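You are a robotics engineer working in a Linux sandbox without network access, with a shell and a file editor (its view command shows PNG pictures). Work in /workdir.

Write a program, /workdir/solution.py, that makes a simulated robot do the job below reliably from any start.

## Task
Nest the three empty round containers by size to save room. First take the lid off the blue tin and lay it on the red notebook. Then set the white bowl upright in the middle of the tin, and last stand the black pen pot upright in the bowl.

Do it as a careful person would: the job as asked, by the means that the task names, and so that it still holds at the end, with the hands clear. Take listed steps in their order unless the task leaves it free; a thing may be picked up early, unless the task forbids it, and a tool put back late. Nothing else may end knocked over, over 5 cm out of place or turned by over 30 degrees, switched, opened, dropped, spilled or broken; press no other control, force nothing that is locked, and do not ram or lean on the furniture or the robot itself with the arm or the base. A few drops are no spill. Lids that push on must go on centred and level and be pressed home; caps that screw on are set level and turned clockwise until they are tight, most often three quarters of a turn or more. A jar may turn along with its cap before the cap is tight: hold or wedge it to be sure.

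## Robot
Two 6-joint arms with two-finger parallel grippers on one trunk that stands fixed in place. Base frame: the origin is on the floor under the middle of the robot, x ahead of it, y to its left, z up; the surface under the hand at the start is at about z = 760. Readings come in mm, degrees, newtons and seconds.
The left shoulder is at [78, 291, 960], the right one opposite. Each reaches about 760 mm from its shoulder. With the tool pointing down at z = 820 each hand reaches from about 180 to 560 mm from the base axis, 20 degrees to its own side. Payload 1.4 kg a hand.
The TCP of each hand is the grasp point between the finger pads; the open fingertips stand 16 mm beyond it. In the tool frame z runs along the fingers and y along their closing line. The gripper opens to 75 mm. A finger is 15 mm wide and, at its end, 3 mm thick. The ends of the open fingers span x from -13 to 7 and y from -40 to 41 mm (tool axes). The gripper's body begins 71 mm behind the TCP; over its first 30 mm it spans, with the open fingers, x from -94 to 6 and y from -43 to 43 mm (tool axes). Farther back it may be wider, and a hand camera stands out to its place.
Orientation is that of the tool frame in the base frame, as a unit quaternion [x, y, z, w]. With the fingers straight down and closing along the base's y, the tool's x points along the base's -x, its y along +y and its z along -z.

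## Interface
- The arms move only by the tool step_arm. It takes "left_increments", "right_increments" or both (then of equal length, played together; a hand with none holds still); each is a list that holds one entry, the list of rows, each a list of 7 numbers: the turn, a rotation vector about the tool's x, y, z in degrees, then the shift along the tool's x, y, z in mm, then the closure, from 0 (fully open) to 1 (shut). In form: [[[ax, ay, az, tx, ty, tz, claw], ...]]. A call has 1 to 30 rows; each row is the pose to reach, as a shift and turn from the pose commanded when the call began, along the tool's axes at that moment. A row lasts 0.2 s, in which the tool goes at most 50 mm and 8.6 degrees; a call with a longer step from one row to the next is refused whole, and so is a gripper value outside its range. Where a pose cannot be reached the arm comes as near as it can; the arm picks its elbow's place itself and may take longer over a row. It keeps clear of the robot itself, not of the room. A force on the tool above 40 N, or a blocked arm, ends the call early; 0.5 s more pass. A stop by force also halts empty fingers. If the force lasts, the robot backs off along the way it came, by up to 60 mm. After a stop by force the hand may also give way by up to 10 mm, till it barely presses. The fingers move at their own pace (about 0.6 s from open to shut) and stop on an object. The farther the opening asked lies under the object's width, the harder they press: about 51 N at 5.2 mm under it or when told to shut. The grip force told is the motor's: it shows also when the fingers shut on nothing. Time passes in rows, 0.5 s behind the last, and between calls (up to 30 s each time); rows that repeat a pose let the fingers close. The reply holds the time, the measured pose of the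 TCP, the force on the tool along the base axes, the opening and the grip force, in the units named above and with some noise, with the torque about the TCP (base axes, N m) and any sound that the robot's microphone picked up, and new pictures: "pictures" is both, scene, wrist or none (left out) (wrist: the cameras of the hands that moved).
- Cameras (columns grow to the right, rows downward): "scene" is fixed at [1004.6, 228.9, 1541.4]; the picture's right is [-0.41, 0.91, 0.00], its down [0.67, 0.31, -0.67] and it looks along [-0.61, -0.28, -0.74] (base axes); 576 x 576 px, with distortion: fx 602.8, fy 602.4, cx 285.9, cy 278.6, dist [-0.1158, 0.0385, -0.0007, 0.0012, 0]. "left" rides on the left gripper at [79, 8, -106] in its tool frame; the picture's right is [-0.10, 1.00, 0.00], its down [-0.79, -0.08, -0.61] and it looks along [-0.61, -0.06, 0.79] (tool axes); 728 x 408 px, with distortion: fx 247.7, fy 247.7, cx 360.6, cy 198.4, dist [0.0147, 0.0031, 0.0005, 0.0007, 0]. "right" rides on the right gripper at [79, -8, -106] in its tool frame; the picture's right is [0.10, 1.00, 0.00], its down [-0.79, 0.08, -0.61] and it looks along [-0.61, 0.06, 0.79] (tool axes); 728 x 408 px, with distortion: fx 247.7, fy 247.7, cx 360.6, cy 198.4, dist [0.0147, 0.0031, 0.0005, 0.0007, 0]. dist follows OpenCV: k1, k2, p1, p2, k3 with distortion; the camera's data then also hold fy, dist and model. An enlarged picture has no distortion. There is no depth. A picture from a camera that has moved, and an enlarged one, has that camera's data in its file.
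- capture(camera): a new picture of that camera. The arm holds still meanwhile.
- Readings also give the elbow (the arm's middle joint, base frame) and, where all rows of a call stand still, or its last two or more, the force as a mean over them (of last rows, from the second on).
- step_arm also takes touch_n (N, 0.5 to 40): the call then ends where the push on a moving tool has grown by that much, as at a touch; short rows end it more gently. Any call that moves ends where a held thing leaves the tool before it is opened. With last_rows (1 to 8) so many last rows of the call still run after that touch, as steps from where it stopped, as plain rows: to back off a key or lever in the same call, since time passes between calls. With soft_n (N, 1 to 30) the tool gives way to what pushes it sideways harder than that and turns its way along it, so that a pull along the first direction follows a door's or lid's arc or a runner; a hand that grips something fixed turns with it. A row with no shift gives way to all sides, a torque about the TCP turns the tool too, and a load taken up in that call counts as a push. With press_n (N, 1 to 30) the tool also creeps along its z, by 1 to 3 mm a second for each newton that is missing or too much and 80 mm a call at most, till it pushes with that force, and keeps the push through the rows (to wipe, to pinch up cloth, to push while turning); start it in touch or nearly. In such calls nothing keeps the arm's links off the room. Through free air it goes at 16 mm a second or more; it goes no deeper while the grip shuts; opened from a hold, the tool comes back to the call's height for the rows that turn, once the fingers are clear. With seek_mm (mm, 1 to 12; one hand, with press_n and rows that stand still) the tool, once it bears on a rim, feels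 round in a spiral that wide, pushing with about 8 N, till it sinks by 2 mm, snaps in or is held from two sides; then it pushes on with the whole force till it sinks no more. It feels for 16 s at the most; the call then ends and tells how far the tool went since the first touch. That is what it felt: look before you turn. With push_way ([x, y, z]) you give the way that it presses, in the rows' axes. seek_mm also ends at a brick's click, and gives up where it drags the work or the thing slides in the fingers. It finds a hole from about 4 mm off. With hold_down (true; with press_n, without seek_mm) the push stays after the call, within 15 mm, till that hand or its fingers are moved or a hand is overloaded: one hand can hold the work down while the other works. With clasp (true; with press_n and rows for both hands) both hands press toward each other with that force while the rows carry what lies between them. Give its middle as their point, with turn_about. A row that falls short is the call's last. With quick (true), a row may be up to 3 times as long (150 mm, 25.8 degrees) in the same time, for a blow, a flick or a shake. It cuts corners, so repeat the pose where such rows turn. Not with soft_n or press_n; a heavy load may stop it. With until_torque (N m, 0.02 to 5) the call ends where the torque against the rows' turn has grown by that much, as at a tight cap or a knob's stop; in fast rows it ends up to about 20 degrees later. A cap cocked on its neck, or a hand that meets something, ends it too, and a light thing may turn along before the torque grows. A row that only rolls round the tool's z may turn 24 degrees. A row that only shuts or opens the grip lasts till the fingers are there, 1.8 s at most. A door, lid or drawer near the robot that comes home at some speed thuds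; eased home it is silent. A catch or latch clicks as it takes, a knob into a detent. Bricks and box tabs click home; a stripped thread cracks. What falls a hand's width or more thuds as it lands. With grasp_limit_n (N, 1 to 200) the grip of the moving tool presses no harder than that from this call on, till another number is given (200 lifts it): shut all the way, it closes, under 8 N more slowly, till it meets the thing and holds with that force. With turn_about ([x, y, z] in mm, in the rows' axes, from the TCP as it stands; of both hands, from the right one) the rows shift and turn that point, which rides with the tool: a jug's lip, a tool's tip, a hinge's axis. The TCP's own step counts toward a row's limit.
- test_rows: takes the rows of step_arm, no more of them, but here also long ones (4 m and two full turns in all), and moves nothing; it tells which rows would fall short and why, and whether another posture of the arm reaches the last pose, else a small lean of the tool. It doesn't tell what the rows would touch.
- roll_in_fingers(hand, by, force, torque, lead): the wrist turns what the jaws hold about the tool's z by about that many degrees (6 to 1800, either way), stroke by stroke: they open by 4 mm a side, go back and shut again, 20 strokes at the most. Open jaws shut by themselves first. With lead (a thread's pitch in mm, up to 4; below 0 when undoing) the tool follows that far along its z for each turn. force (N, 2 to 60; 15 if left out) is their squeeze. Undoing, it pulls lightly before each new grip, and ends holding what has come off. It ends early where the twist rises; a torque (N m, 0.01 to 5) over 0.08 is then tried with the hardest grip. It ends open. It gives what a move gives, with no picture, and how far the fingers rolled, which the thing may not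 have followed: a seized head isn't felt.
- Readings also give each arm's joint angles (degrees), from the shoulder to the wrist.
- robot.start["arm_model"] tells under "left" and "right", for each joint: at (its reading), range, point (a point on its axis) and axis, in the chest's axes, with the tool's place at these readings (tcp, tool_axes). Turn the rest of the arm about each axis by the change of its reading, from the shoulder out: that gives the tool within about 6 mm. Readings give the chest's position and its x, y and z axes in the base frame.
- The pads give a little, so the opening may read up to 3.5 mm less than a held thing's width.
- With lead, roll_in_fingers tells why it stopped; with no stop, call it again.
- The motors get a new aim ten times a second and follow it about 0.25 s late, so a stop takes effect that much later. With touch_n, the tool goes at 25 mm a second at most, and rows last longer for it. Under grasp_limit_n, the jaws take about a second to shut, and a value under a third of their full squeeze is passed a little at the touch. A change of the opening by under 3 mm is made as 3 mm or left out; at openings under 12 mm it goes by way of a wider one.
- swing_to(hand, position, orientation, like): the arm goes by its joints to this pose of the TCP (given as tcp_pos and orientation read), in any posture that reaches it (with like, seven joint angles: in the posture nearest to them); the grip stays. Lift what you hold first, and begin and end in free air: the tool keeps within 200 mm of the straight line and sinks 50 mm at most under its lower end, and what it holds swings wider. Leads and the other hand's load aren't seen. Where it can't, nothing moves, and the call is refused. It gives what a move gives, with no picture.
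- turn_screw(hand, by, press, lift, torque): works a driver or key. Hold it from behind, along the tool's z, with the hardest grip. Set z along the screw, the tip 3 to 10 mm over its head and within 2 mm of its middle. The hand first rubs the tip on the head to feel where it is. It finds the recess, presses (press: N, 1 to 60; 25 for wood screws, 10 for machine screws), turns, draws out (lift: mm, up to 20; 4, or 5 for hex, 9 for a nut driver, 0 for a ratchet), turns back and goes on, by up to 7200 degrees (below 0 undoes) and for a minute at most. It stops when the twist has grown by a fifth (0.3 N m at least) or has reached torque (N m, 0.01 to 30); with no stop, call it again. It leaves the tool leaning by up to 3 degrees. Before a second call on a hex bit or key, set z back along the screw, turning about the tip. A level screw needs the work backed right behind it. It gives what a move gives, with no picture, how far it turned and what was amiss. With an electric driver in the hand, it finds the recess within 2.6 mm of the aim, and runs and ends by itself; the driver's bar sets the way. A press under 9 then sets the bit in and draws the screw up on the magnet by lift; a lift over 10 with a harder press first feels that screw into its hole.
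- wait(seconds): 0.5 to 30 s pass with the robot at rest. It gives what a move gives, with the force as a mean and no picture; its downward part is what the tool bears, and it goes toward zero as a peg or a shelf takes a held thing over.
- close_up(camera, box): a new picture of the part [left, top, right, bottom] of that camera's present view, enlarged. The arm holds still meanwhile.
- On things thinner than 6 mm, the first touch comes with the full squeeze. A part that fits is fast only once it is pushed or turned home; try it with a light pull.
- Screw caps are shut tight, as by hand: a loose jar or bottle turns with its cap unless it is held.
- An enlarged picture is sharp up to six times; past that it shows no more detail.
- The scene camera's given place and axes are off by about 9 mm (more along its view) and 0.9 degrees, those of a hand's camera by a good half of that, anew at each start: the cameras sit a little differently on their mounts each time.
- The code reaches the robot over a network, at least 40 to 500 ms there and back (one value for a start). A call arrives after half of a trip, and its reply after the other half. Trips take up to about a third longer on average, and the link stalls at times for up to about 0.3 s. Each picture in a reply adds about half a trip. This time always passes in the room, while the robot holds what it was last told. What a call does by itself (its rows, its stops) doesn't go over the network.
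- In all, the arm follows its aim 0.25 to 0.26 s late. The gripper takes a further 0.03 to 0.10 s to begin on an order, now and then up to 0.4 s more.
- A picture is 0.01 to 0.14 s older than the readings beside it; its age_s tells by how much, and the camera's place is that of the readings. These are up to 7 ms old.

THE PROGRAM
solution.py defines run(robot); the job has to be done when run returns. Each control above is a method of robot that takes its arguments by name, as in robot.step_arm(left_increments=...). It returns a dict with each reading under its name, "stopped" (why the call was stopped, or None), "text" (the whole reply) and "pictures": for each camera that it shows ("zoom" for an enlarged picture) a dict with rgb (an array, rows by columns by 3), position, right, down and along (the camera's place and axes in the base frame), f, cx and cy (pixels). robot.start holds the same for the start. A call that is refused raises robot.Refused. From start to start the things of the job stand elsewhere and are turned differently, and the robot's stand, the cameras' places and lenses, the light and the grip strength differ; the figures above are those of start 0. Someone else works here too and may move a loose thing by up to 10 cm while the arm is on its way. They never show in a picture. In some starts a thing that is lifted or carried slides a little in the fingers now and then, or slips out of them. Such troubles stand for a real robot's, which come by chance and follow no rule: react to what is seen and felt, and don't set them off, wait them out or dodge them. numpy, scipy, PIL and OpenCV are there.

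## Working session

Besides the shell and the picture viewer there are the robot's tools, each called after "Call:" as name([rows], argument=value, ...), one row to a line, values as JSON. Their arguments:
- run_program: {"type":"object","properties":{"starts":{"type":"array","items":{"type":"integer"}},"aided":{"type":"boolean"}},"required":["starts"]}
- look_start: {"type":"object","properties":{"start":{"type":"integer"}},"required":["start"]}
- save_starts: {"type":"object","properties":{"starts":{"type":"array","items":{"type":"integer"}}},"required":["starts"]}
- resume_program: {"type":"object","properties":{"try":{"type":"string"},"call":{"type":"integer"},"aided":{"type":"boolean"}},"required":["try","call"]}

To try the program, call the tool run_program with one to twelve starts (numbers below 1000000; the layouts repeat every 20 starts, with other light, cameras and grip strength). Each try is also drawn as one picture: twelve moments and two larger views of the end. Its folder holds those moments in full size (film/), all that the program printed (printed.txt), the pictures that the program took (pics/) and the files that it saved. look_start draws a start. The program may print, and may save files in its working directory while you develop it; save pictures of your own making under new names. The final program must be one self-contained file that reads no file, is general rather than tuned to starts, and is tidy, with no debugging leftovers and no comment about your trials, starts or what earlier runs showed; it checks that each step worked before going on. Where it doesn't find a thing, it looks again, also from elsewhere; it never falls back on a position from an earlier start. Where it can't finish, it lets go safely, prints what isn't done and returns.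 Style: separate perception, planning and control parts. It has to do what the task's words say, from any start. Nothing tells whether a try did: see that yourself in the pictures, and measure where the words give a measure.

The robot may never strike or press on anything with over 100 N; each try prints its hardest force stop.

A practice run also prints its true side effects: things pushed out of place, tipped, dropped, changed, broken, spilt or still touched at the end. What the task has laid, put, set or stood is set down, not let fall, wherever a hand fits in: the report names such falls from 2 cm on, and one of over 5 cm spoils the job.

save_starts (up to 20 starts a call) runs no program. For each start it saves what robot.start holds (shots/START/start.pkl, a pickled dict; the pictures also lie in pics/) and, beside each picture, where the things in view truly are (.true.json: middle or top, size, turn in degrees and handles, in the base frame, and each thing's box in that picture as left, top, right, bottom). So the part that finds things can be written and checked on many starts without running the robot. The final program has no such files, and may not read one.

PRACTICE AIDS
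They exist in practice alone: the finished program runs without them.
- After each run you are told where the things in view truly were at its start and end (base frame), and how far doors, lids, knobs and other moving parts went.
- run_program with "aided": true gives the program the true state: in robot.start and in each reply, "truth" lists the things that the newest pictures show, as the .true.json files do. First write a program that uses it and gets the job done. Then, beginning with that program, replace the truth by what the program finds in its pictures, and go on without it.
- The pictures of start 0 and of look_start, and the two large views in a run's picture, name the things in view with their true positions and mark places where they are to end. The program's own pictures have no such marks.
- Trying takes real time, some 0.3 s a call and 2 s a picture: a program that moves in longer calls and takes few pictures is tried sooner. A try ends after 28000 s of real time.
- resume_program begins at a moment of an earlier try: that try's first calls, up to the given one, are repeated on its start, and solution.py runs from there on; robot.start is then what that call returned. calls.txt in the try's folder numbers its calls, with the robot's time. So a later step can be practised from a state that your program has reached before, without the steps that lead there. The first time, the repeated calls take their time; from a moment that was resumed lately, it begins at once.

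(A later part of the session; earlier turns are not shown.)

View /workdir/dev/m0.png

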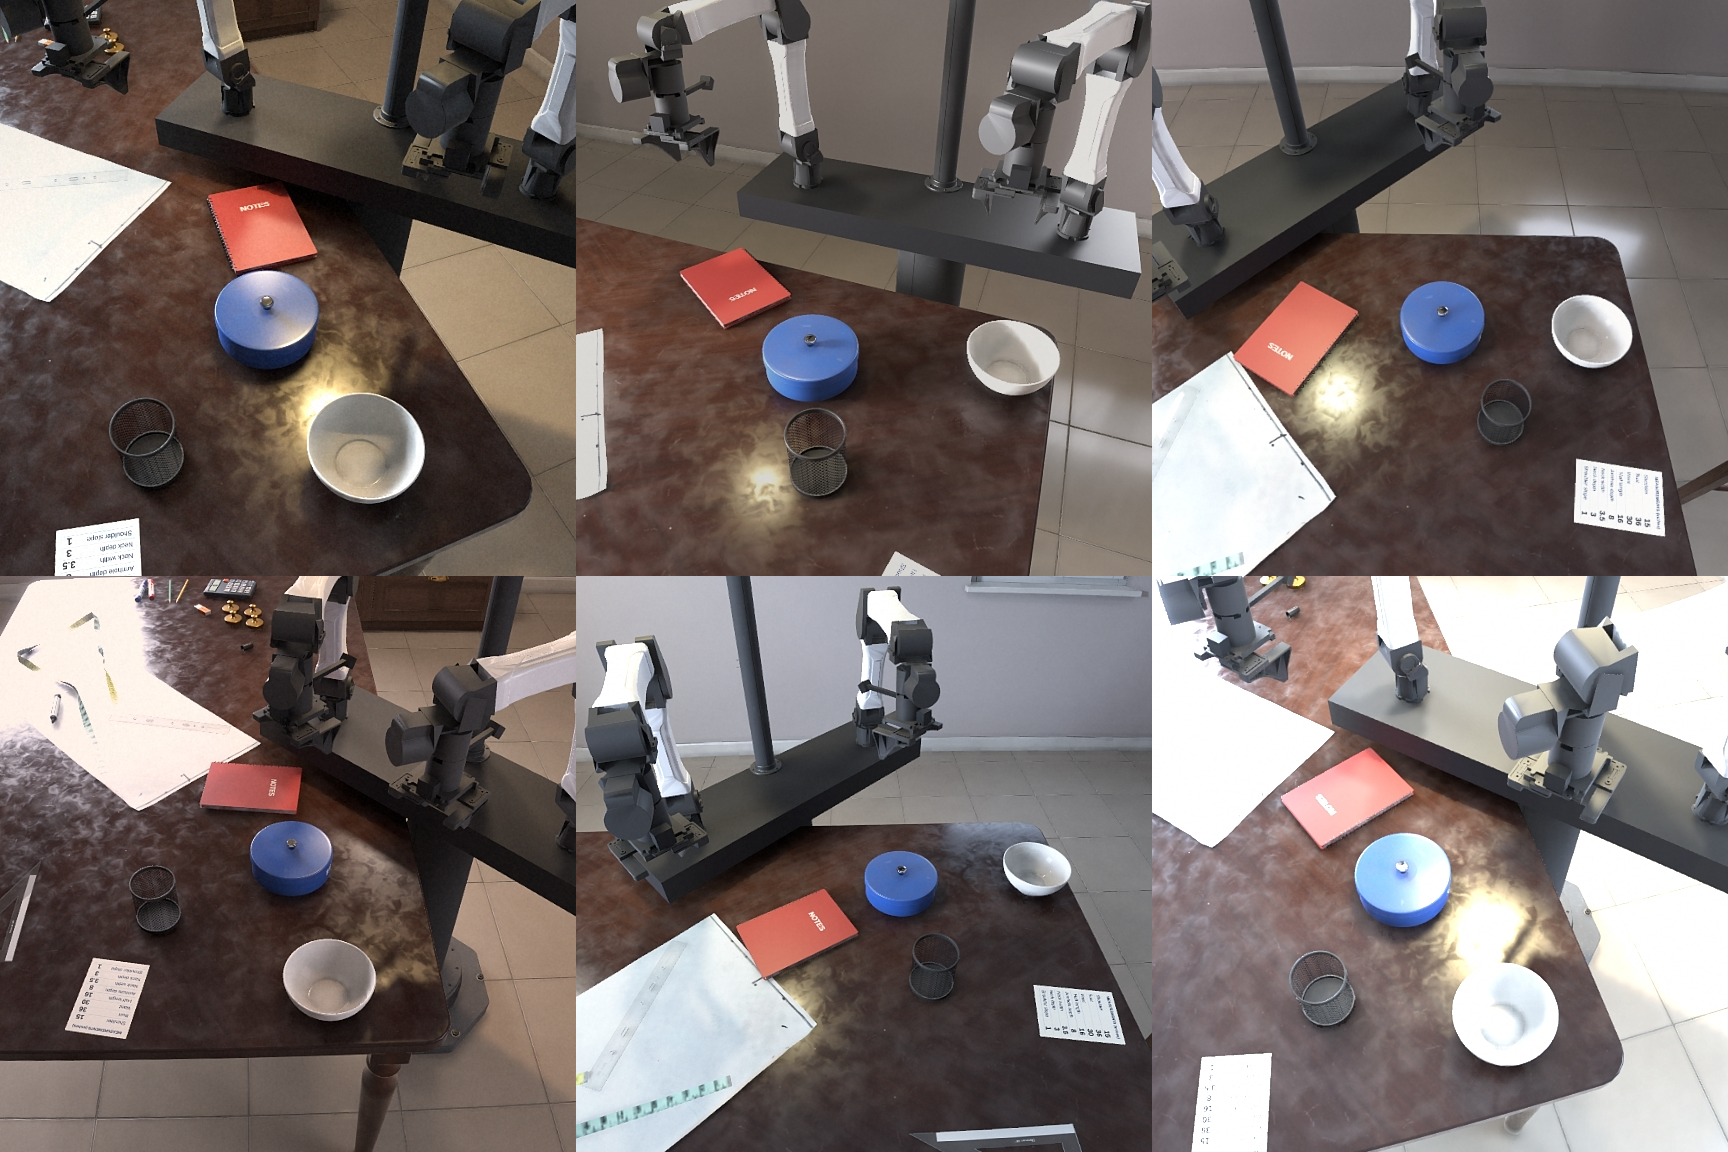

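View /workdir/dev/m6.png

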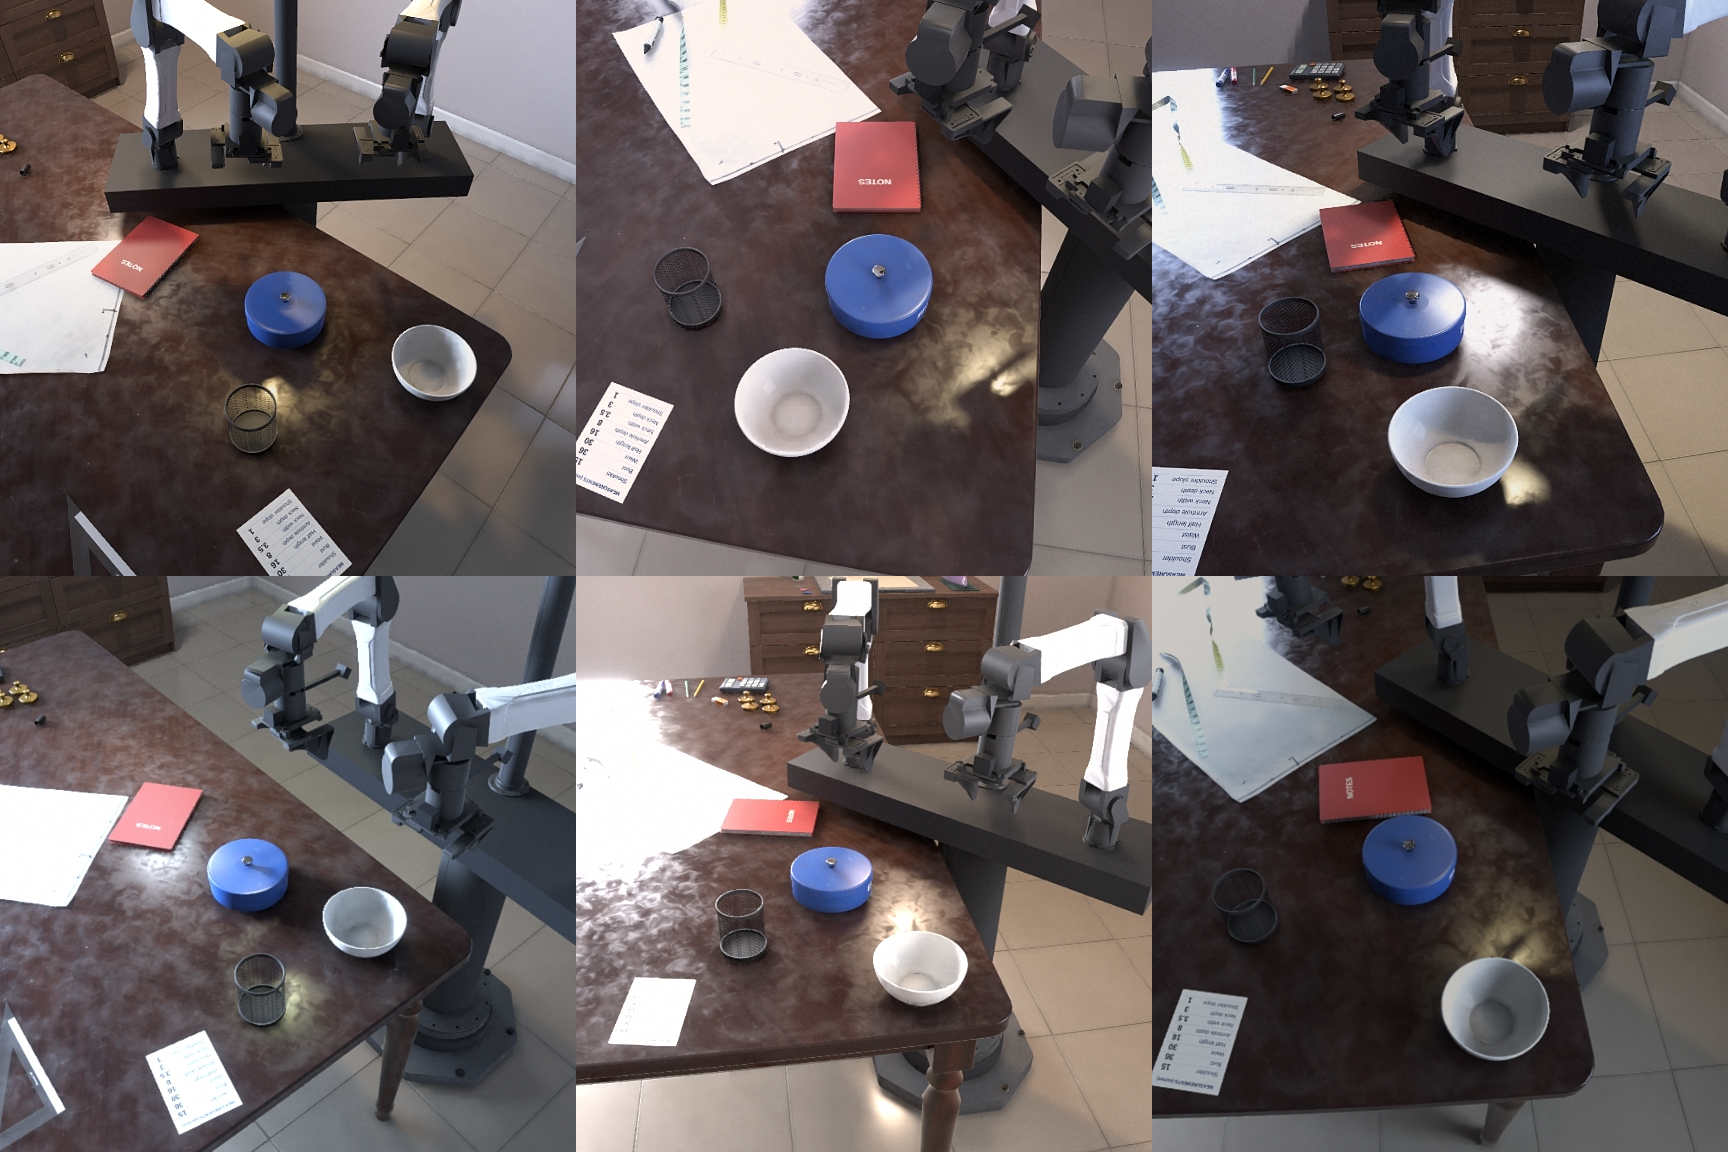

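View /workdir/dev/m12.png

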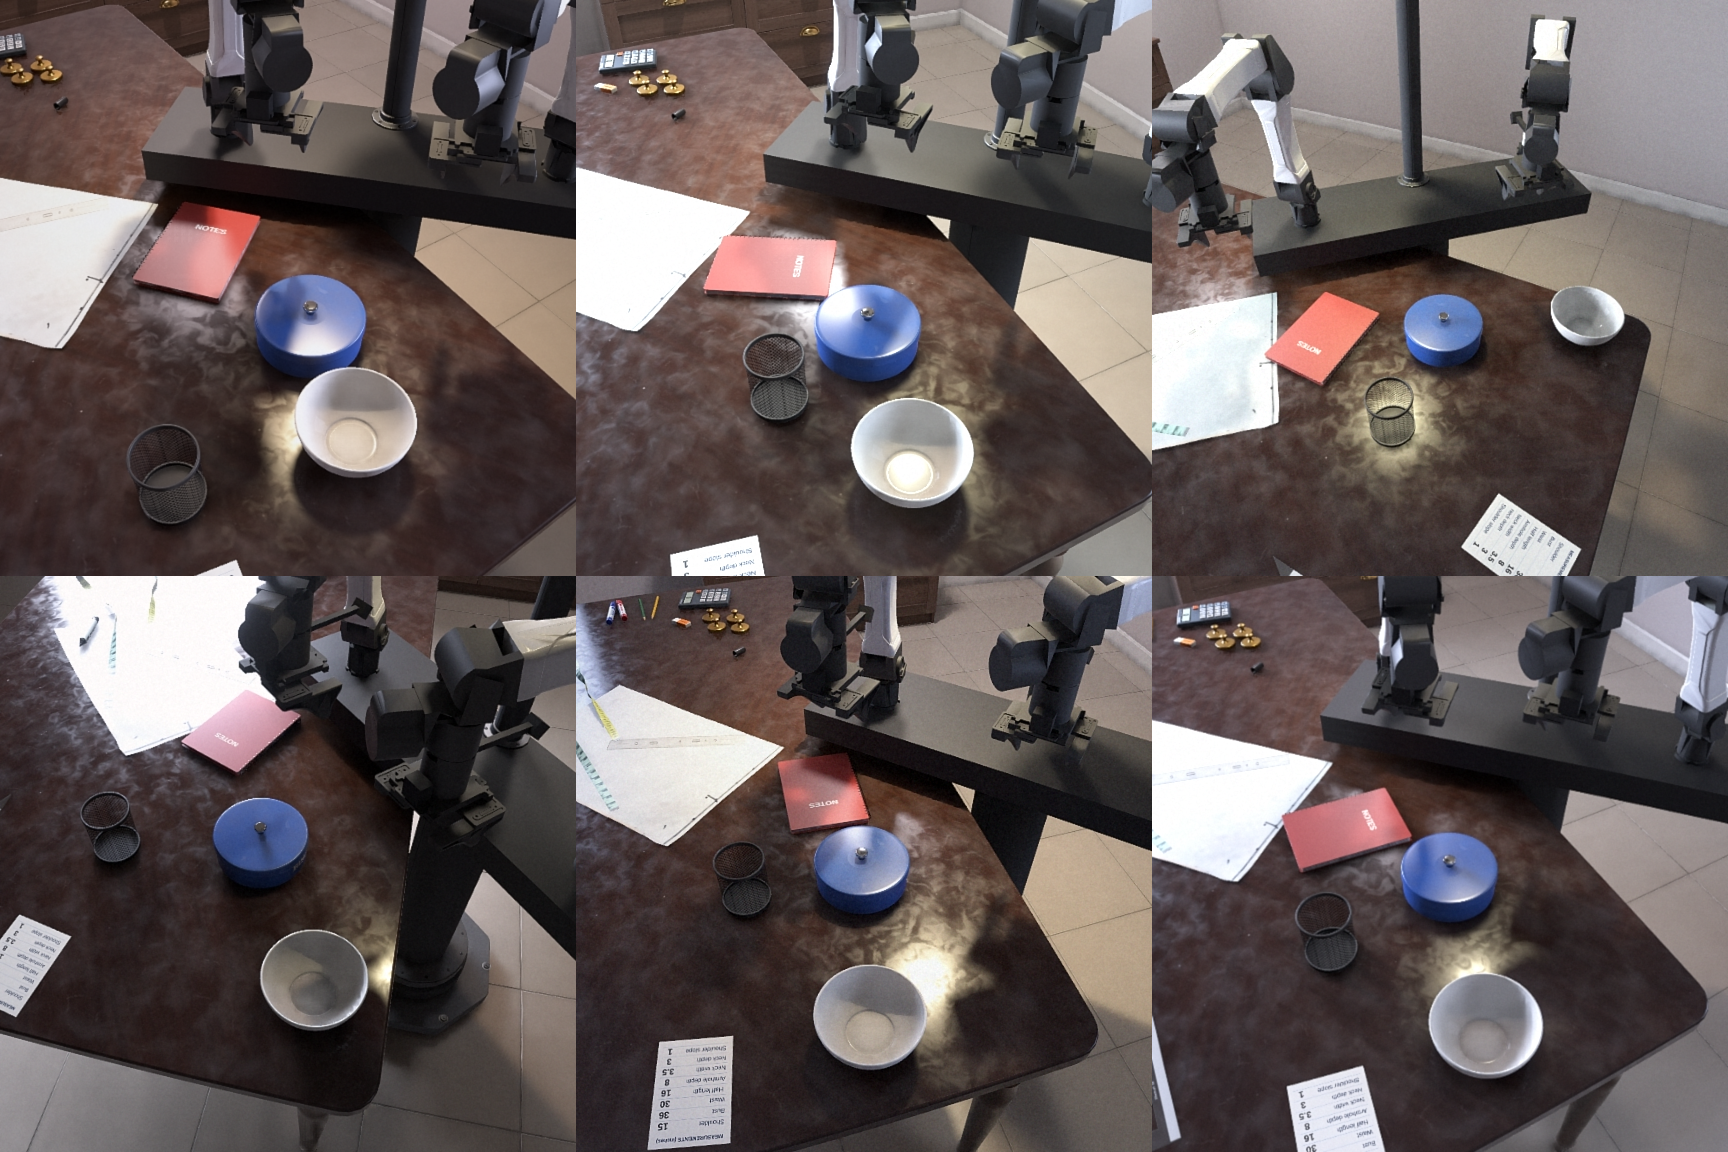

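View /workdir/dev/m18.png

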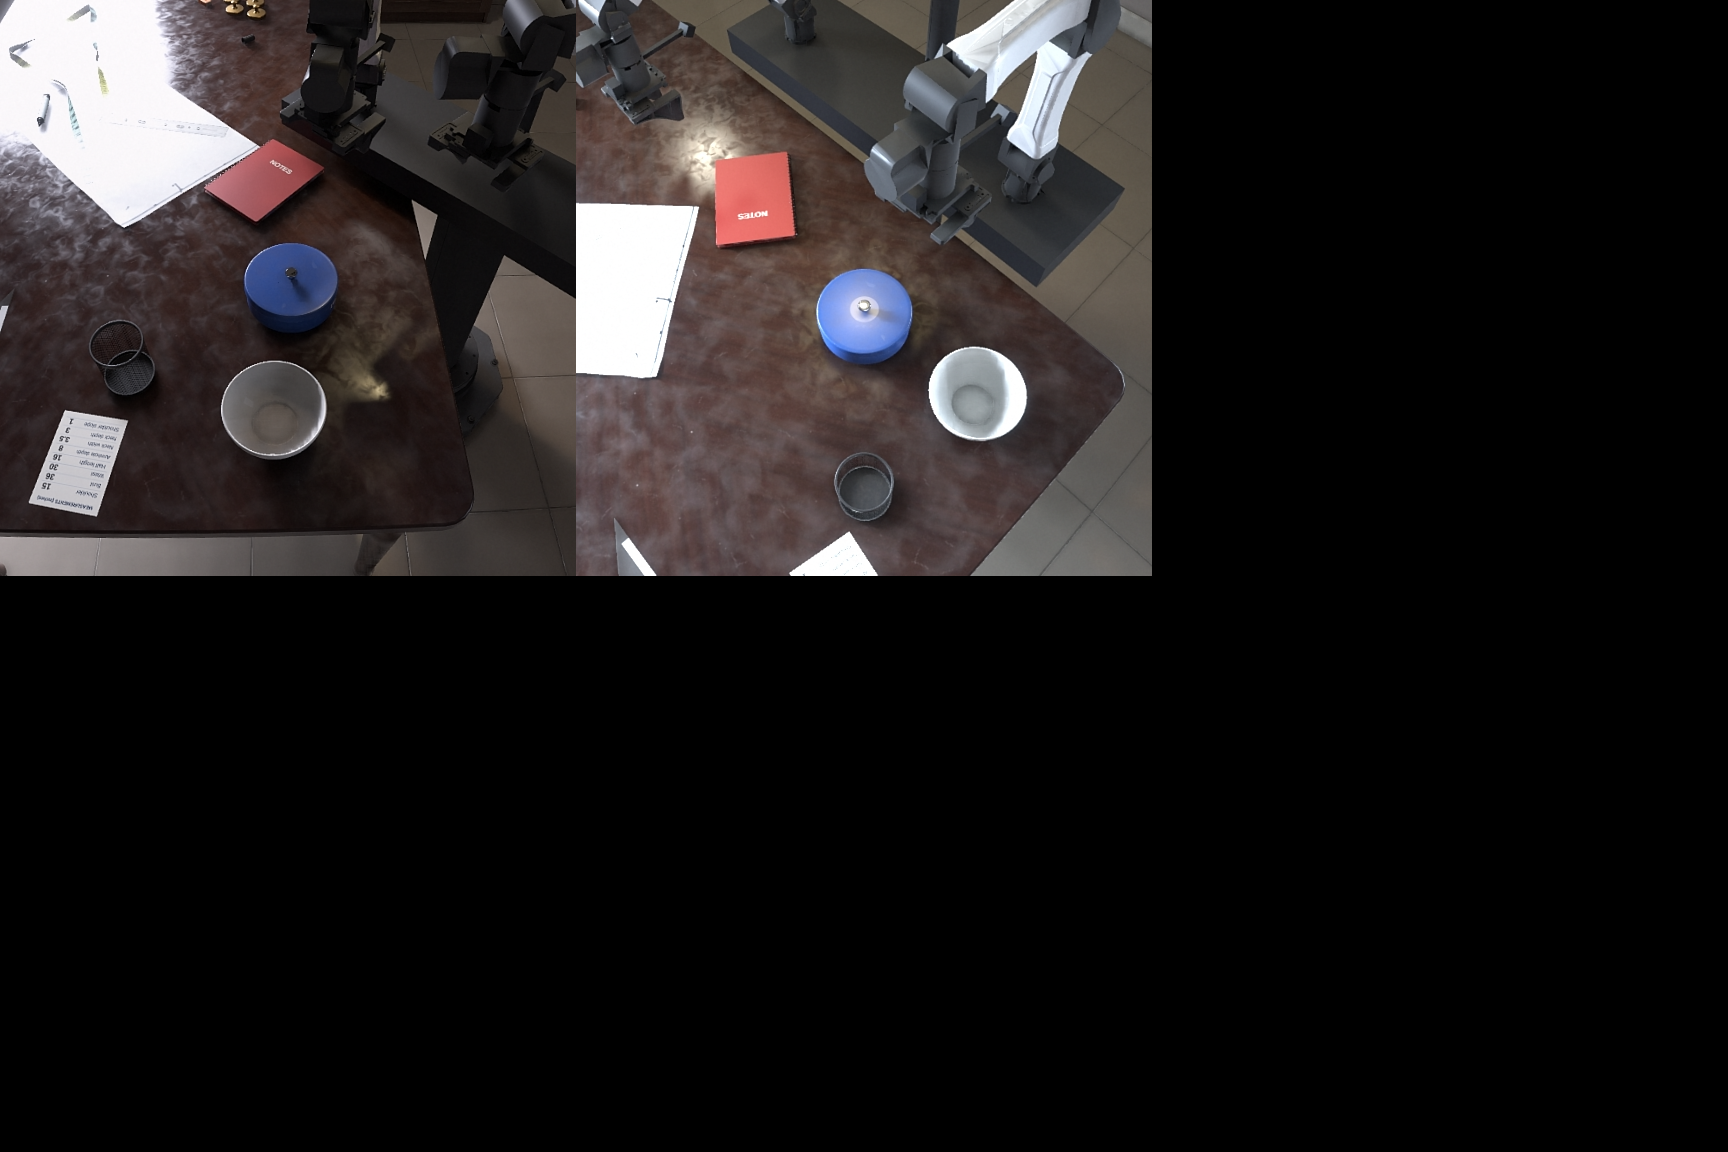

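```bash
cd /workdir; cat > dev/kin0.py <<'E'
import pickle, json, numpy as np
from scipy.spatial.transform import Rotation as Rot
np.set_printoptions(precision=2, suppress=True, linewidth=160)
for s in (0,19):
  d=pickle.load(open(f'shots/{s}/start.pkl','rb'))
  for h in ('left','right'):
    m=d['arm_model'][h]
    P=np.array(m['point']);A=np.array(m['axis']);at=np.array(m['at'])
    # bring to zero config
    def fk(q):
        R=np.eye(3);t=np.zeros(3);pts=[];axs=[]
        for i in range(7):
            pts.append(R@P[i]+t);axs.append(R@A[i])
            if np.linalg.norm(A[i])<.5: continue
            Ri=Rot.from_rotvec(A[i]/np.linalg.norm(A[i])*np.radians(q[i]-at[i])).as_matrix()
            t=t+R@(P[i]-Ri@P[i]);R=R@Ri
        return np.array(pts),np.array(axs),R@np.array(m['tcp'])+t,R@np.array(m['tool_axes']).T
    print(s,h,m['range'])
    p,a,tcp,R=fk([0,0,0,90,0,90,0])
    print(np.c_[p,a]);print(tcp);print(R)
E
python3 dev/kin0.py
python3 - <<'E'
from PIL import Image
M=Image.new('RGB',(728*2,408*3))
for i,(s,c) in enumerate([(3,'right'),(8,'left'),(9,'right'),(12,'right'),(19,'left'),(19,'right')]):
    M.paste(Image.open(f'/workdir/shots/{s}/pics/000_{c}.png'),(728*(i%2),408*(i//2)))
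M.save('/workdir/dev/w.png')
E
```

```text
0 left [[-148.0, 173.0], [-88.0, 118.0], [0.0, 0.0], [2.0, 175.0], [-88.0, 88.0], [2.0, 178.0], [-118.0, 118.0]]
[[ 60.   300.   -40.9    0.     0.    -1.  ]
 [ 79.99 300.01   0.    -0.     1.     0.  ]
 [ 79.99 300.01   0.     0.     0.     0.  ]
 [ 79.98 300.02 264.    -0.     1.    -0.  ]
 [325.02 299.97 324.    -0.     1.    -0.  ]
 [398.98 299.99 363.48  -0.    -0.     1.  ]
 [434.33 300.02 323.94  -1.    -0.    -0.  ]]
[565.35 300.   280.  ]
[[ 0. -0.  1.]
 [ 0.  1.  0.]
 [-1.  0.  0.]]
0 right [[-148.0, 173.0], [-88.0, 118.0], [0.0, 0.0], [2.0, 175.0], [-88.0, 88.0], [2.0, 178.0], [-118.0, 118.0]]
[[  60.   -300.    -40.9     0.      0.      1.  ]
 [  79.96 -299.94    0.     -0.      1.      0.  ]
 [  79.96 -299.94    0.      0.      0.      0.  ]
 [  79.95 -300.02  264.02   -0.      1.     -0.  ]
 [ 324.98 -300.01  324.07   -0.      1.      0.  ]
 [ 399.06 -299.94  363.58    0.      0.     -1.  ]
 [ 434.29 -300.04  324.06    1.      0.      0.  ]]
[ 565.37 -300.01  280.06]
[[ 0. -0.  1.]
 [ 0.  1.  0.]
 [-1. -0.  0.]]
19 left [[-148.0, 173.0], [-88.0, 118.0], [0.0, 0.0], [2.0, 175.0], [-88.0, 88.0], [2.0, 178.0], [-118.0, 118.0]]
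[[ 60.   300.   -40.9    0.     0.    -1.  ]
 [ 80.02 299.94   0.     0.     1.     0.  ]
 [ 80.02 299.94   0.     0.     0.     0.  ]
 [ 80.02 299.98 264.01   0.     1.     0.  ]
 [324.99 299.93 324.04   0.     1.     0.  ]
 [399.01 300.   363.51  -0.     0.     1.  ]
 [434.29 300.02 324.05  -1.     0.    -0.  ]]
[565.35 299.98 280.03]
[[ 0.  0.  1.]
 [ 0.  1. -0.]
 [-1.  0.  0.]]
19 right [[-148.0, 173.0], [-88.0, 118.0], [0.0, 0.0], [2.0, 175.0], [-88.0, 88.0], [2.0, 178.0], [-118.0, 118.0]]
[[  60.   -300.    -40.9     0.      0.      1.  ]
 [  80.   -299.98   -0.     -0.      1.      0.  ]
 [  80.   -299.98   -0.      0.      0.      0.  ]
 [  79.99 -300.01  263.99   -0.      1.     -0.  ]
 [ 324.94 -300.01  324.01   -0.      1.     -0.  ]
 [ 398.96 -299.98  363.57    0.      0.     -1.  ]
 [ 434.24 -300.01  324.05    1.      0.      0.  ]]
[ 565.32 -299.93  280.09]
[[ 0. -0.  1.]
 [ 0.  1.  0.]
 [-1.  0.  0.]]
```

View /workdir/dev/w.png

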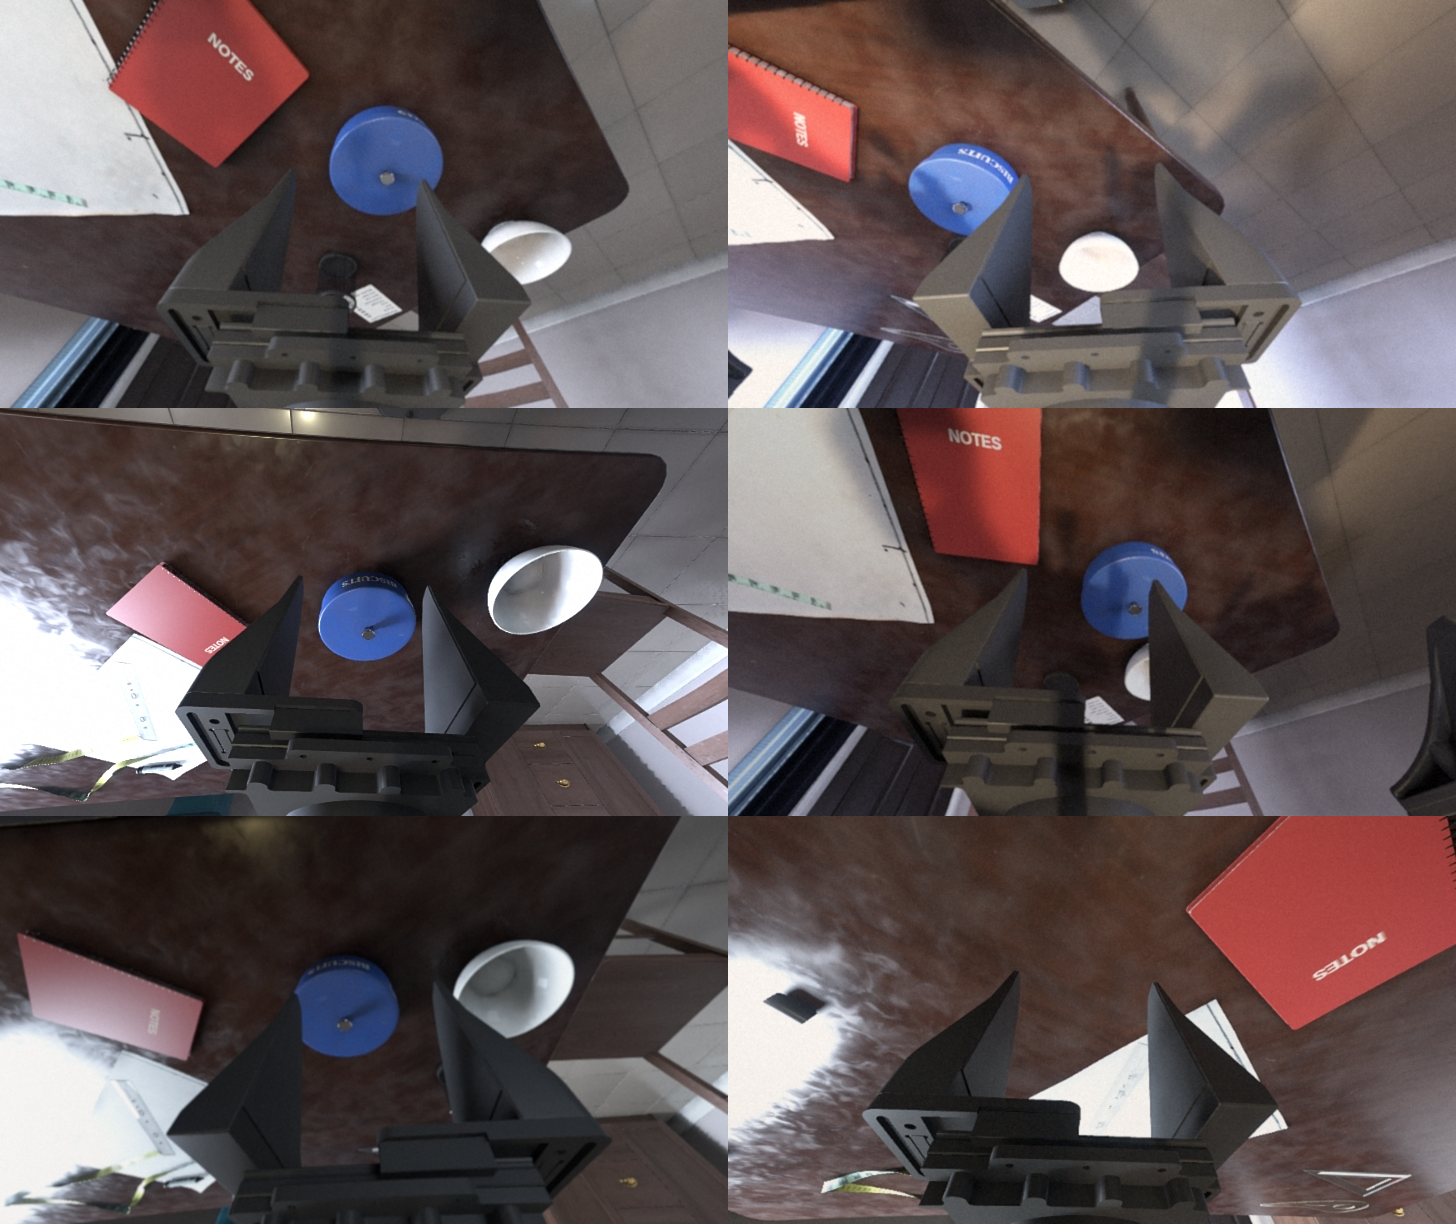

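```bash
cd /workdir; cat > dev/kin1.py <<'E'
import pickle, json, numpy as np
from scipy.spatial.transform import Rotation as Rot
np.set_printoptions(precision=1, suppress=True, linewidth=160)
def rz(a): return Rot.from_euler('z',a,degrees=True).as_matrix()
def ry(a): return Rot.from_euler('y',a,degrees=True).as_matrix()
def rx(a): return Rot.from_euler('x',a,degrees=True).as_matrix()
def ik(hand,p,R):
    base=np.array([60,300 if hand=='left' else -300,960.])
    W=p-166.35*R[:,2]-44*R[:,0]-base
    yaw=np.arctan2(W[1],W[0])
    c,s=np.cos(yaw),np.sin(yaw)
    Rp=np.array([[c,s,0],[-s,c,0],[0,0,1]])@R
    z=Rp[:,2]
    a=np.arcsin(np.clip(z[1],-1,1)); pitch=np.arctan2(-z[2],z[0])
    y0=np.array([-np.sin(a)*np.cos(pitch),np.cos(a),np.sin(a)*np.sin(pitch)])
    roll=np.arctan2(np.cross(y0,Rp[:,1])@z,y0@Rp[:,1])
    r=np.hypot(W[0],W[1])-20-74*np.cos(pitch); h=W[2]+74*np.sin(pitch)
    d=np.hypot(r,h); L1,L2=264,252.24
    if d>L1+L2: return None,d
    q2=np.pi/2-np.arctan2(h,r)-np.arccos((L1*L1+d*d-L2*L2)/(2*L1*d))
    q4=np.pi-np.arccos((L1*L1+L2*L2-d*d)/(2*L1*L2))+np.radians(13.76)
    q5=pitch-q2-q4+np.pi/2
    return np.degrees([yaw,q2,q4,q5,a,roll]),d
def ok(hand,p,R,dm=500):
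    q,d=ik(hand,p,R)
    return q is not None and d<dm and abs(q[3])<84 and abs(q[4])<80 and abs(q[5])<112 and q[1]<112 and q[2]<170
DOWN=np.diag([-1.,1,-1])
def rim(c,r,z,head,side,beta,theta):
    # head: heading of lean; side=+1: grasp on the left side
    R=rz(head)@rx(-side*beta)@ry(-theta)@DOWN
    n=rz(head)@np.array([0,side,0.])
    return np.array([c[0],c[1],z])+r*n,R
if __name__=='__main__':
  d=pickle.load(open('shots/0/start.pkl','rb'))
  for h in ('left','right'):
    print(ik(h,np.array(d[h+'_tcp_pos']),Rot.from_quat(d[h+'_orientation']).as_matrix()),d[h+'_joint angles'])
  print(rim([0,0],75,0,0,1,20,30))
  for s in range(20):
    t={o['name']:np.array(o['centre']) for o in json.load(open(f'shots/{s}/pics/000_scene.true.json'))['things'] if 'centre' in o}
    out=[]
    for name,r,z,beta in (('button bowl',70,815,18),('pen pot',40,848,0)):
      for h in ('left','right'):
        best=None
        for th in range(0,90,5):
            pick=[(hd,sd) for hd in range(-180,180,10) for sd in (1,-1) if all(ok(h,*rim(t[name],r,z+dz,hd,sd,beta,th)) for dz in (0,70))]
            place=[(hd,sd) for hd in range(-180,180,10) for sd in (1,-1) if all(ok(h,*rim(t['notions tin'],r,z+dz,hd,sd,beta,th)) for dz in (0,80))]
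            sides={a[1] for a in pick}&{a[1] for a in place}
            if sides: best=(th,[p for p in pick if p[1] in sides][len(pick)//4]);break
        out.append(f'{name[-4:]} {h[0]} {best}')
    for h in ('left','right'):
        best=None
        base=np.array([60,300 if h=='left' else -300])
        for th in range(0,60,5):
            def g(c,z):
                hd=np.degrees(np.arctan2(*(c[:2]-base)[::-1])); return ok(h,np.array([c[0],c[1],z]),rz(hd)@ry(-th)@DOWN)
            if g(t['lid'],825) and g(t['lid'],880) and g(t['notebook'],805) and g(t['notebook'],880): best=th;break
        out.append(f'lid {h[0]} {best}')
    print(s,' | '.join(out))
E
python3 dev/kin1.py
```

```text
(array([-25.8,   6.4,  92.9,  80.4,  -0.5, -25.6]), np.float64(397.9586576254871)) [25.8, 6.5, 0.0, 92.9, 80.4, 89.5, 25.6]
(array([-28.9,   5.1,  95. ,  79.6,  -0.7, -28.9]), np.float64(391.80269814794616)) [-28.9, 5.0, 0.0, 95.1, 79.6, 90.6, -28.9]
(array([ 0., 75.,  0.]), array([[-0.9,  0. ,  0.5],
       [-0.2,  0.9, -0.3],
       [-0.5, -0.3, -0.8]]))
0 bowl l (0, (-100, -1)) | bowl r (65, (10, -1)) |  pot l None |  pot r (70, (0, -1)) | lid l 25 | lid r 15
1 bowl l (0, (-60, -1)) | bowl r (0, (-40, -1)) |  pot l (65, (-40, -1)) |  pot r (65, (10, -1)) | lid l None | lid r 15
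2 bowl l (50, (-60, -1)) | bowl r None |  pot l None |  pot r (60, (0, -1)) | lid l 50 | lid r 15
3 bowl l (0, (-90, -1)) | bowl r (45, (0, -1)) |  pot l None |  pot r (40, (-10, -1)) | lid l 55 | lid r 0
4 bowl l (0, (-110, -1)) | bowl r None |  pot l None |  pot r (45, (-10, -1)) | lid l 55 | lid r 15
5 bowl l (0, (-80, -1)) | bowl r (30, (-10, -1)) |  pot l (65, (-50, -1)) |  pot r (40, (0, -1)) | lid l 50 | lid r 0
6 bowl l (0, (-100, -1)) | bowl r None |  pot l None |  pot r (60, (0, -1)) | lid l 55 | lid r 15
7 bowl l (45, (-70, -1)) | bowl r (45, (-20, -1)) |  pot l None |  pot r (50, (-10, -1)) | lid l 55 | lid r 5
8 bowl l (0, (-100, -1)) | bowl r (50, (-10, -1)) |  pot l (65, (-50, -1)) |  pot r (30, (-10, -1)) | lid l 50 | lid r 0
9 bowl l (35, (-60, 1)) | bowl r (0, (-30, -1)) |  pot l (55, (-30, 1)) |  pot r (65, (20, -1)) | lid l None | lid r 20
10 bowl l (0, (-80, -1)) | bowl r (45, (0, -1)) |  pot l (70, (-50, -1)) |  pot r (40, (0, -1)) | lid l None | lid r 0
11 bowl l (0, (-80, -1)) | bowl r (55, (10, -1)) |  pot l None |  pot r (50, (0, -1)) | lid l 45 | lid r 0
12 bowl l (0, (-120, -1)) | bowl r (0, (-70, -1)) |  pot l None |  pot r (55, (0, -1)) | lid l 45 | lid r 0
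13 bowl l (40, (-70, -1)) | bowl r (45, (-20, -1)) |  pot l (80, (-50, -1)) |  pot r (35, (-10, -1)) | lid l None | lid r 5
14 bowl l (0, (-70, -1)) | bowl r (45, (10, -1)) |  pot l None |  pot r (30, (-10, -1)) | lid l 55 | lid r 0
15 bowl l (0, (-80, -1)) | bowl r (40, (0, -1)) |  pot l None |  pot r (35, (-10, -1)) | lid l None | lid r 0
16 bowl l (45, (-70, -1)) | bowl r (50, (-20, -1)) |  pot l None |  pot r (0, (-100, -1)) | lid l 50 | lid r 0
17 bowl l (45, (-60, -1)) | bowl r (60, (0, -1)) |  pot l None |  pot r (30, (-10, -1)) | lid l 55 | lid r 0
18 bowl l (30, (-90, -1)) | bowl r (45, (-20, -1)) |  pot l None |  pot r (70, (0, -1)) | lid l None | lid r 5
19 bowl l (0, (-20, -1)) | bowl r None |  pot l (35, (0, -1)) |  pot r None | lid l 15 | lid r 50
```

```bash
cd /workdir; cat > dev/lib0.py <<'E'
import pickle, numpy as np
from scipy.spatial.transform import Rotation as Rot
np.set_printoptions(precision=1, suppress=True, linewidth=200)
def rz(a): return Rot.from_euler('z',a,degrees=True).as_matrix()
def ry(a): return Rot.from_euler('y',a,degrees=True).as_matrix()
def rx(a): return Rot.from_euler('x',a,degrees=True).as_matrix()
def rv(R): return Rot.from_matrix(R).as_rotvec(degrees=True)
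def vr(v): return Rot.from_rotvec(v,degrees=True).as_matrix()
DOWN=np.diag([-1.,1,-1])
LOG=[]
def log(tag,r):
    LOG.append((tag,r))
def save():
    pickle.dump(LOG,open('log.pkl','wb'))
def truth(r):
    t=r['truth']
    if isinstance(t,dict): t=t.get('things',t)
    return {o['name']:o for o in t if 'centre' in o}
def project(pic,P):
    d=np.asarray(P,float)-pic['position']
    z=d@pic['along'];x=d@pic['right']/z;y=d@pic['down']/z
    k=pic.get('dist')
    if k is not None:
        r2=x*x+y*y;s=1+k[0]*r2+k[1]*r2*r2
        x,y=x*s+2*k[2]*x*y+k[3]*(r2+2*x*x),y*s+k[2]*(r2+2*y*y)+2*k[3]*x*y
    return np.stack([pic['f']*x+pic['cx'],pic.get('fy',pic['f'])*y+pic['cy']],-1)
def zoom(robot,P,half,tag):
    pic=robot.start['pictures']['scene']
    u=project(pic,P);h=half*pic['f']/np.linalg.norm(P-pic['position'])
    box=[max(0,u[0]-h),max(0,u[1]-h),min(575,u[0]+h),min(575,u[1]+h)]
    r=robot.close_up(camera='scene',box=[int(b) for b in box]);log(tag,r);return r
class Arm:
    def __init__(s,robot,hand):
        s.robot,s.hand=robot,hand;s.take(robot.start);s.cp,s.cR=s.p.copy(),s.R.copy();s.claw=0
    def take(s,r):
        s.r=r;s.p=np.array(r[s.hand+'_tcp_pos']);s.R=Rot.from_quat(r[s.hand+'_orientation']).as_matrix()
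    def go(s,p=None,R=None,claw=None,v=25,w=6,hold=0,tag='',**kw):
        p=s.cp if p is None else np.array(p,float);R=s.cR if R is None else R
        if claw is not None: s.claw=claw
        d=s.cR.T@(p-s.cp);a=rv(s.cR.T@R)
        n=int(min(30-hold,max(1,np.ceil(max(np.linalg.norm(d)/v,np.linalg.norm(a)/w)))))
        rows=[[*(a*f),*(d*f),s.claw] for f in [(i+1)/n for i in range(n)]+[1]*hold]
        rows=[[float(x) for x in r] for r in rows]
        r=s.robot.step_arm(**{s.hand+'_increments':[rows]},**kw)
        s.take(r);s.cp,s.cR=p,R;log(tag,r);s.show(tag)
        return r
    def show(s,tag):
        r=s.r;h=s.hand
        print(f"{tag:10s} t={r['clock']:.1f} p={s.p} err={s.p-s.cp} rot={rv(s.R@s.cR.T)} F={np.array(r[h+'_force'])} w={r[h+'_gripper_width']} g={r[h+'_finger_force']} stop={r['stopped']}")
    def settle(s,p,R,n=2,tag='settle'):
        for i in range(n):
            s.go(s.cp+(p-s.p),R@s.R.T@s.cR,tag=tag,hold=1)
            print('      miss',s.p-p,rv(s.R@R.T))
E
cat > dev/ex1.py <<'E'
def run(robot):
    try: work(robot)
    finally: save()
def work(robot):
    log('start',robot.start)
    print(robot.start['truth'] if not isinstance(robot.start['truth'],list) else [o['name'] for o in robot.start['truth']])
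    T=truth(robot.start)
    for n,h in (('lid',110),('button bowl',110),('pen pot',85)):
        r=zoom(robot,np.array(T[n]['centre']),h,'z'+n)
    print(r['text']); print({k:(v if k!='rgb' else v.shape) for k,v in r['pictures']['zoom'].items()})
    A=Arm(robot,'right')
    k=np.array(T['lid']['handles'][0])
    hd=np.degrees(np.arctan2(k[1]+300,k[0]-60))
    R=rz(hd)@ry(-15)@DOWN
    r=A.go(k+[0,0,100],R,tag='above',pictures='wrist',claw=.4)
    print(r['text'])
    A.settle(k+[0,0,100],R,3)
    A.go(A.cp+[0,0,-60],tag='near',pictures='wrist')
    A.settle(k+[0,0,40],R,2)
    zoom(robot,k+[0,0,60],130,'zg')
    A.go(A.cp+[0,0,-34],tag='at',v=10)
    A.settle(k+[0,0,4],R,2)
    A.go(tag='at',pictures='wrist')
    zoom(robot,k+[0,0,20],80,'zg')
    A.go(claw=1,tag='shut',hold=2,pictures='wrist')
    for dz in (10,10,20,30):
        r=A.go(A.cp+[0,0,dz],tag='lift',v=5,hold=2)
        r=zoom(robot,k+[0,0,0],130,'zl')
        T=truth(r);print({n:(T[n]['centre'],T[n]['tilt']) for n in ('lid','notions tin') if n in T})
    print(r['text'])
E
cat dev/lib0.py dev/ex1.py > solution.py
```

```text
(no output)
```

Call:
run_program(starts=[0], aided=true)

```text
start 0: the program ran to its end; ended at 29 s after 25 calls; force stops 0; side effects: notions tin/cap is still touched; picture: runs/002_start0/film.png
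truly, at the start (base frame, mm): notions tin middle [476.0, -37.0, 785.0], turned -135.0 degrees; notebook middle [269.0, -152.0, 766.0], turned 132.0 degrees; button bowl middle [635.0, 177.0, 794.0], turned 34.0 degrees; pen pot middle [745.0, -80.0, 809.0], turned -43.0 degrees; button bowl top [635.0, 177.0, 768.0], turned 34.0 degrees; clear ruler middle [322.0, -596.0, 762.0], turned 121.0 degrees; pattern paper middle [393.0, -646.0, 760.0], its own corners [[226.0, -368.0, 762.0], [199.0, -902.0, 761.0], [557.0, -923.0, 768.0], [582.0, -389.0, 764.0]], 100% lying open; lid middle [476.0, -37.0, 813.0], turned -135.0 degrees
truly, at the end (base frame, mm): notions tin middle [477.0, -42.0, 785.0], turned -135.0 degrees; notebook middle [269.0, -152.0, 766.0], turned 132.0 degrees; button bowl middle [635.0, 177.0, 794.0], turned 34.0 degrees; pen pot middle [745.0, -80.0, 809.0], turned -43.0 degrees; button bowl top [635.0, 177.0, 768.0], turned 34.0 degrees; lid middle [470.0, -46.0, 855.0], turned -135.0 degrees
settle     t=6.7 p=[475.7 -36.8 922.7] err=[ 0.7 -1.1  1. ] rot=[ 0.1  0.2 -0.2] F=[2.6 0.6 1.1] w=45.0 g=0.0 stop=None
      miss [-0.3  0.2 -2.3] [-0.   0.3  0. ]
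settle     t=7.8 p=[474.7 -37.6 923.6] err=[-0.6 -1.7 -0.4] rot=[-0.   0.5 -0.2] F=[-4.6 -3.3 -1.4] w=45.0 g=0.0 stop=None
      miss [-1.3 -0.6 -1.4] [-0.1  0.4  0. ]
settle     t=9.1 p=[476.4 -36.3 922.4] err=[-0.2 -1.  -3. ] rot=[-0.1  0.5 -0. ] F=[5.5 2.4 0.6] w=45.0 g=0.1 stop=None
      miss [ 0.4  0.7 -2.6] [-0.1  0.   0.1]
near       t=10.4 p=[475.1 -36.6 857.5] err=[-1.5 -1.3 -7.9] rot=[-0.4  1.  -0.1] F=[8.  4.5 0.6] w=45.0 g=0.0 stop=None
settle     t=11.7 p=[476.  -36.7 865.9] err=[-1.5 -1.  -7. ] rot=[-0.5  1.   0.1] F=[5.5 3.1 0.2] w=45.0 g=0.1 stop=None
      miss [0.  0.3 0.9] [-0.  -0.1  0.1]
settle     t=12.8 p=[476.  -36.7 865.9] err=[-1.5 -0.7 -6.1] rot=[-0.5  0.9  0.2] F=[ 4.1  2.5 -0.1] w=45.0 g=0.1 stop=None
      miss [0.  0.3 0.9] [-0.  -0.1  0.1]
at         t=14.7 p=[479.3 -35.4 842.1] err=[1.8 0.6 4.1] rot=[ 0.3 -0.4 -0.1] F=[7.  4.7 0.7] w=45.0 g=0.0 stop=None
settle     t=15.9 p=[477.4 -36.6 836. ] err=[ 3.2  1.  11.1] rot=[ 0.7 -1.1 -0.3] F=[-0.7  0.1  3.4] w=45.0 g=0.1 stop=None
      miss [1.4 0.4 7. ] [ 0.5 -0.8 -0.2]
settle     t=17.0 p=[477.5 -36.2 835.3] err=[ 4.7  1.8 17.4] rot=[ 1.  -1.5 -0.3] F=[-4.5 -2.4  4.3] w=45.0 g=0.1 stop=None
      miss [1.5 0.8 6.3] [ 0.3 -0.3  0. ]
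at         t=17.9 p=[477.5 -36.2 835.3] err=[ 4.7  1.8 17.4] rot=[ 1.  -1.5 -0.3] F=[-4.5 -2.1  3.8] w=45.0 g=0.1 stop=None
shut       t=20.1 p=[476.2 -32.5 835. ] err=[ 3.4  5.5 17.1] rot=[ 1.4 -1.3 -0.1] F=[-0.7 -1.   5.1] w=20.2 g=50.7 stop=None
lift       t=21.8 p=[475.7 -32.7 836.3] err=[2.9 5.3 8.4] rot=[ 1.4 -1.3 -0.1] F=[-3.2 -3.1  2.1] w=20.2 g=50.5 stop=None
{'lid': ([478.0, -40.0, 813.0], 0), 'notions tin': ([478.0, -40.0, 785.0], 0)}
lift       t=23.7 p=[475.  -33.4 841.6] err=[2.2 4.6 3.7] rot=[ 1.  -0.9 -0.1] F=[5.  3.4 0.5] w=20.2 g=51.1 stop=None
{'lid': ([477.0, -42.0, 817.0], 0), 'notions tin': ([478.0, -41.0, 785.0], 0)}
lift       t=26.0 p=[474.1 -35.  850.1] err=[ 1.3  3.  -7.8] rot=[ 0.7 -0.4 -0. ] F=[-0.4 -0.2 -3.9] w=20.2 g=50.6 stop=None
{'lid': ([476.0, -43.0, 826.0], 1), 'notions tin': ([477.0, -42.0, 785.0], 0)}
lift       t=28.7 p=[469.  -38.  878.5] err=[-3.8  0.  -9.4] rot=[-0.2  1.   0. ] F=[-1.6 -1.5 -3.1] w=20.2 g=51.1 stop=None
{'lid': ([470.0, -46.0, 855.0], 3), 'notions tin': ([477.0, -42.0, 785.0], 0)}
3.38 times; it has an f, cx and cy of its own
```

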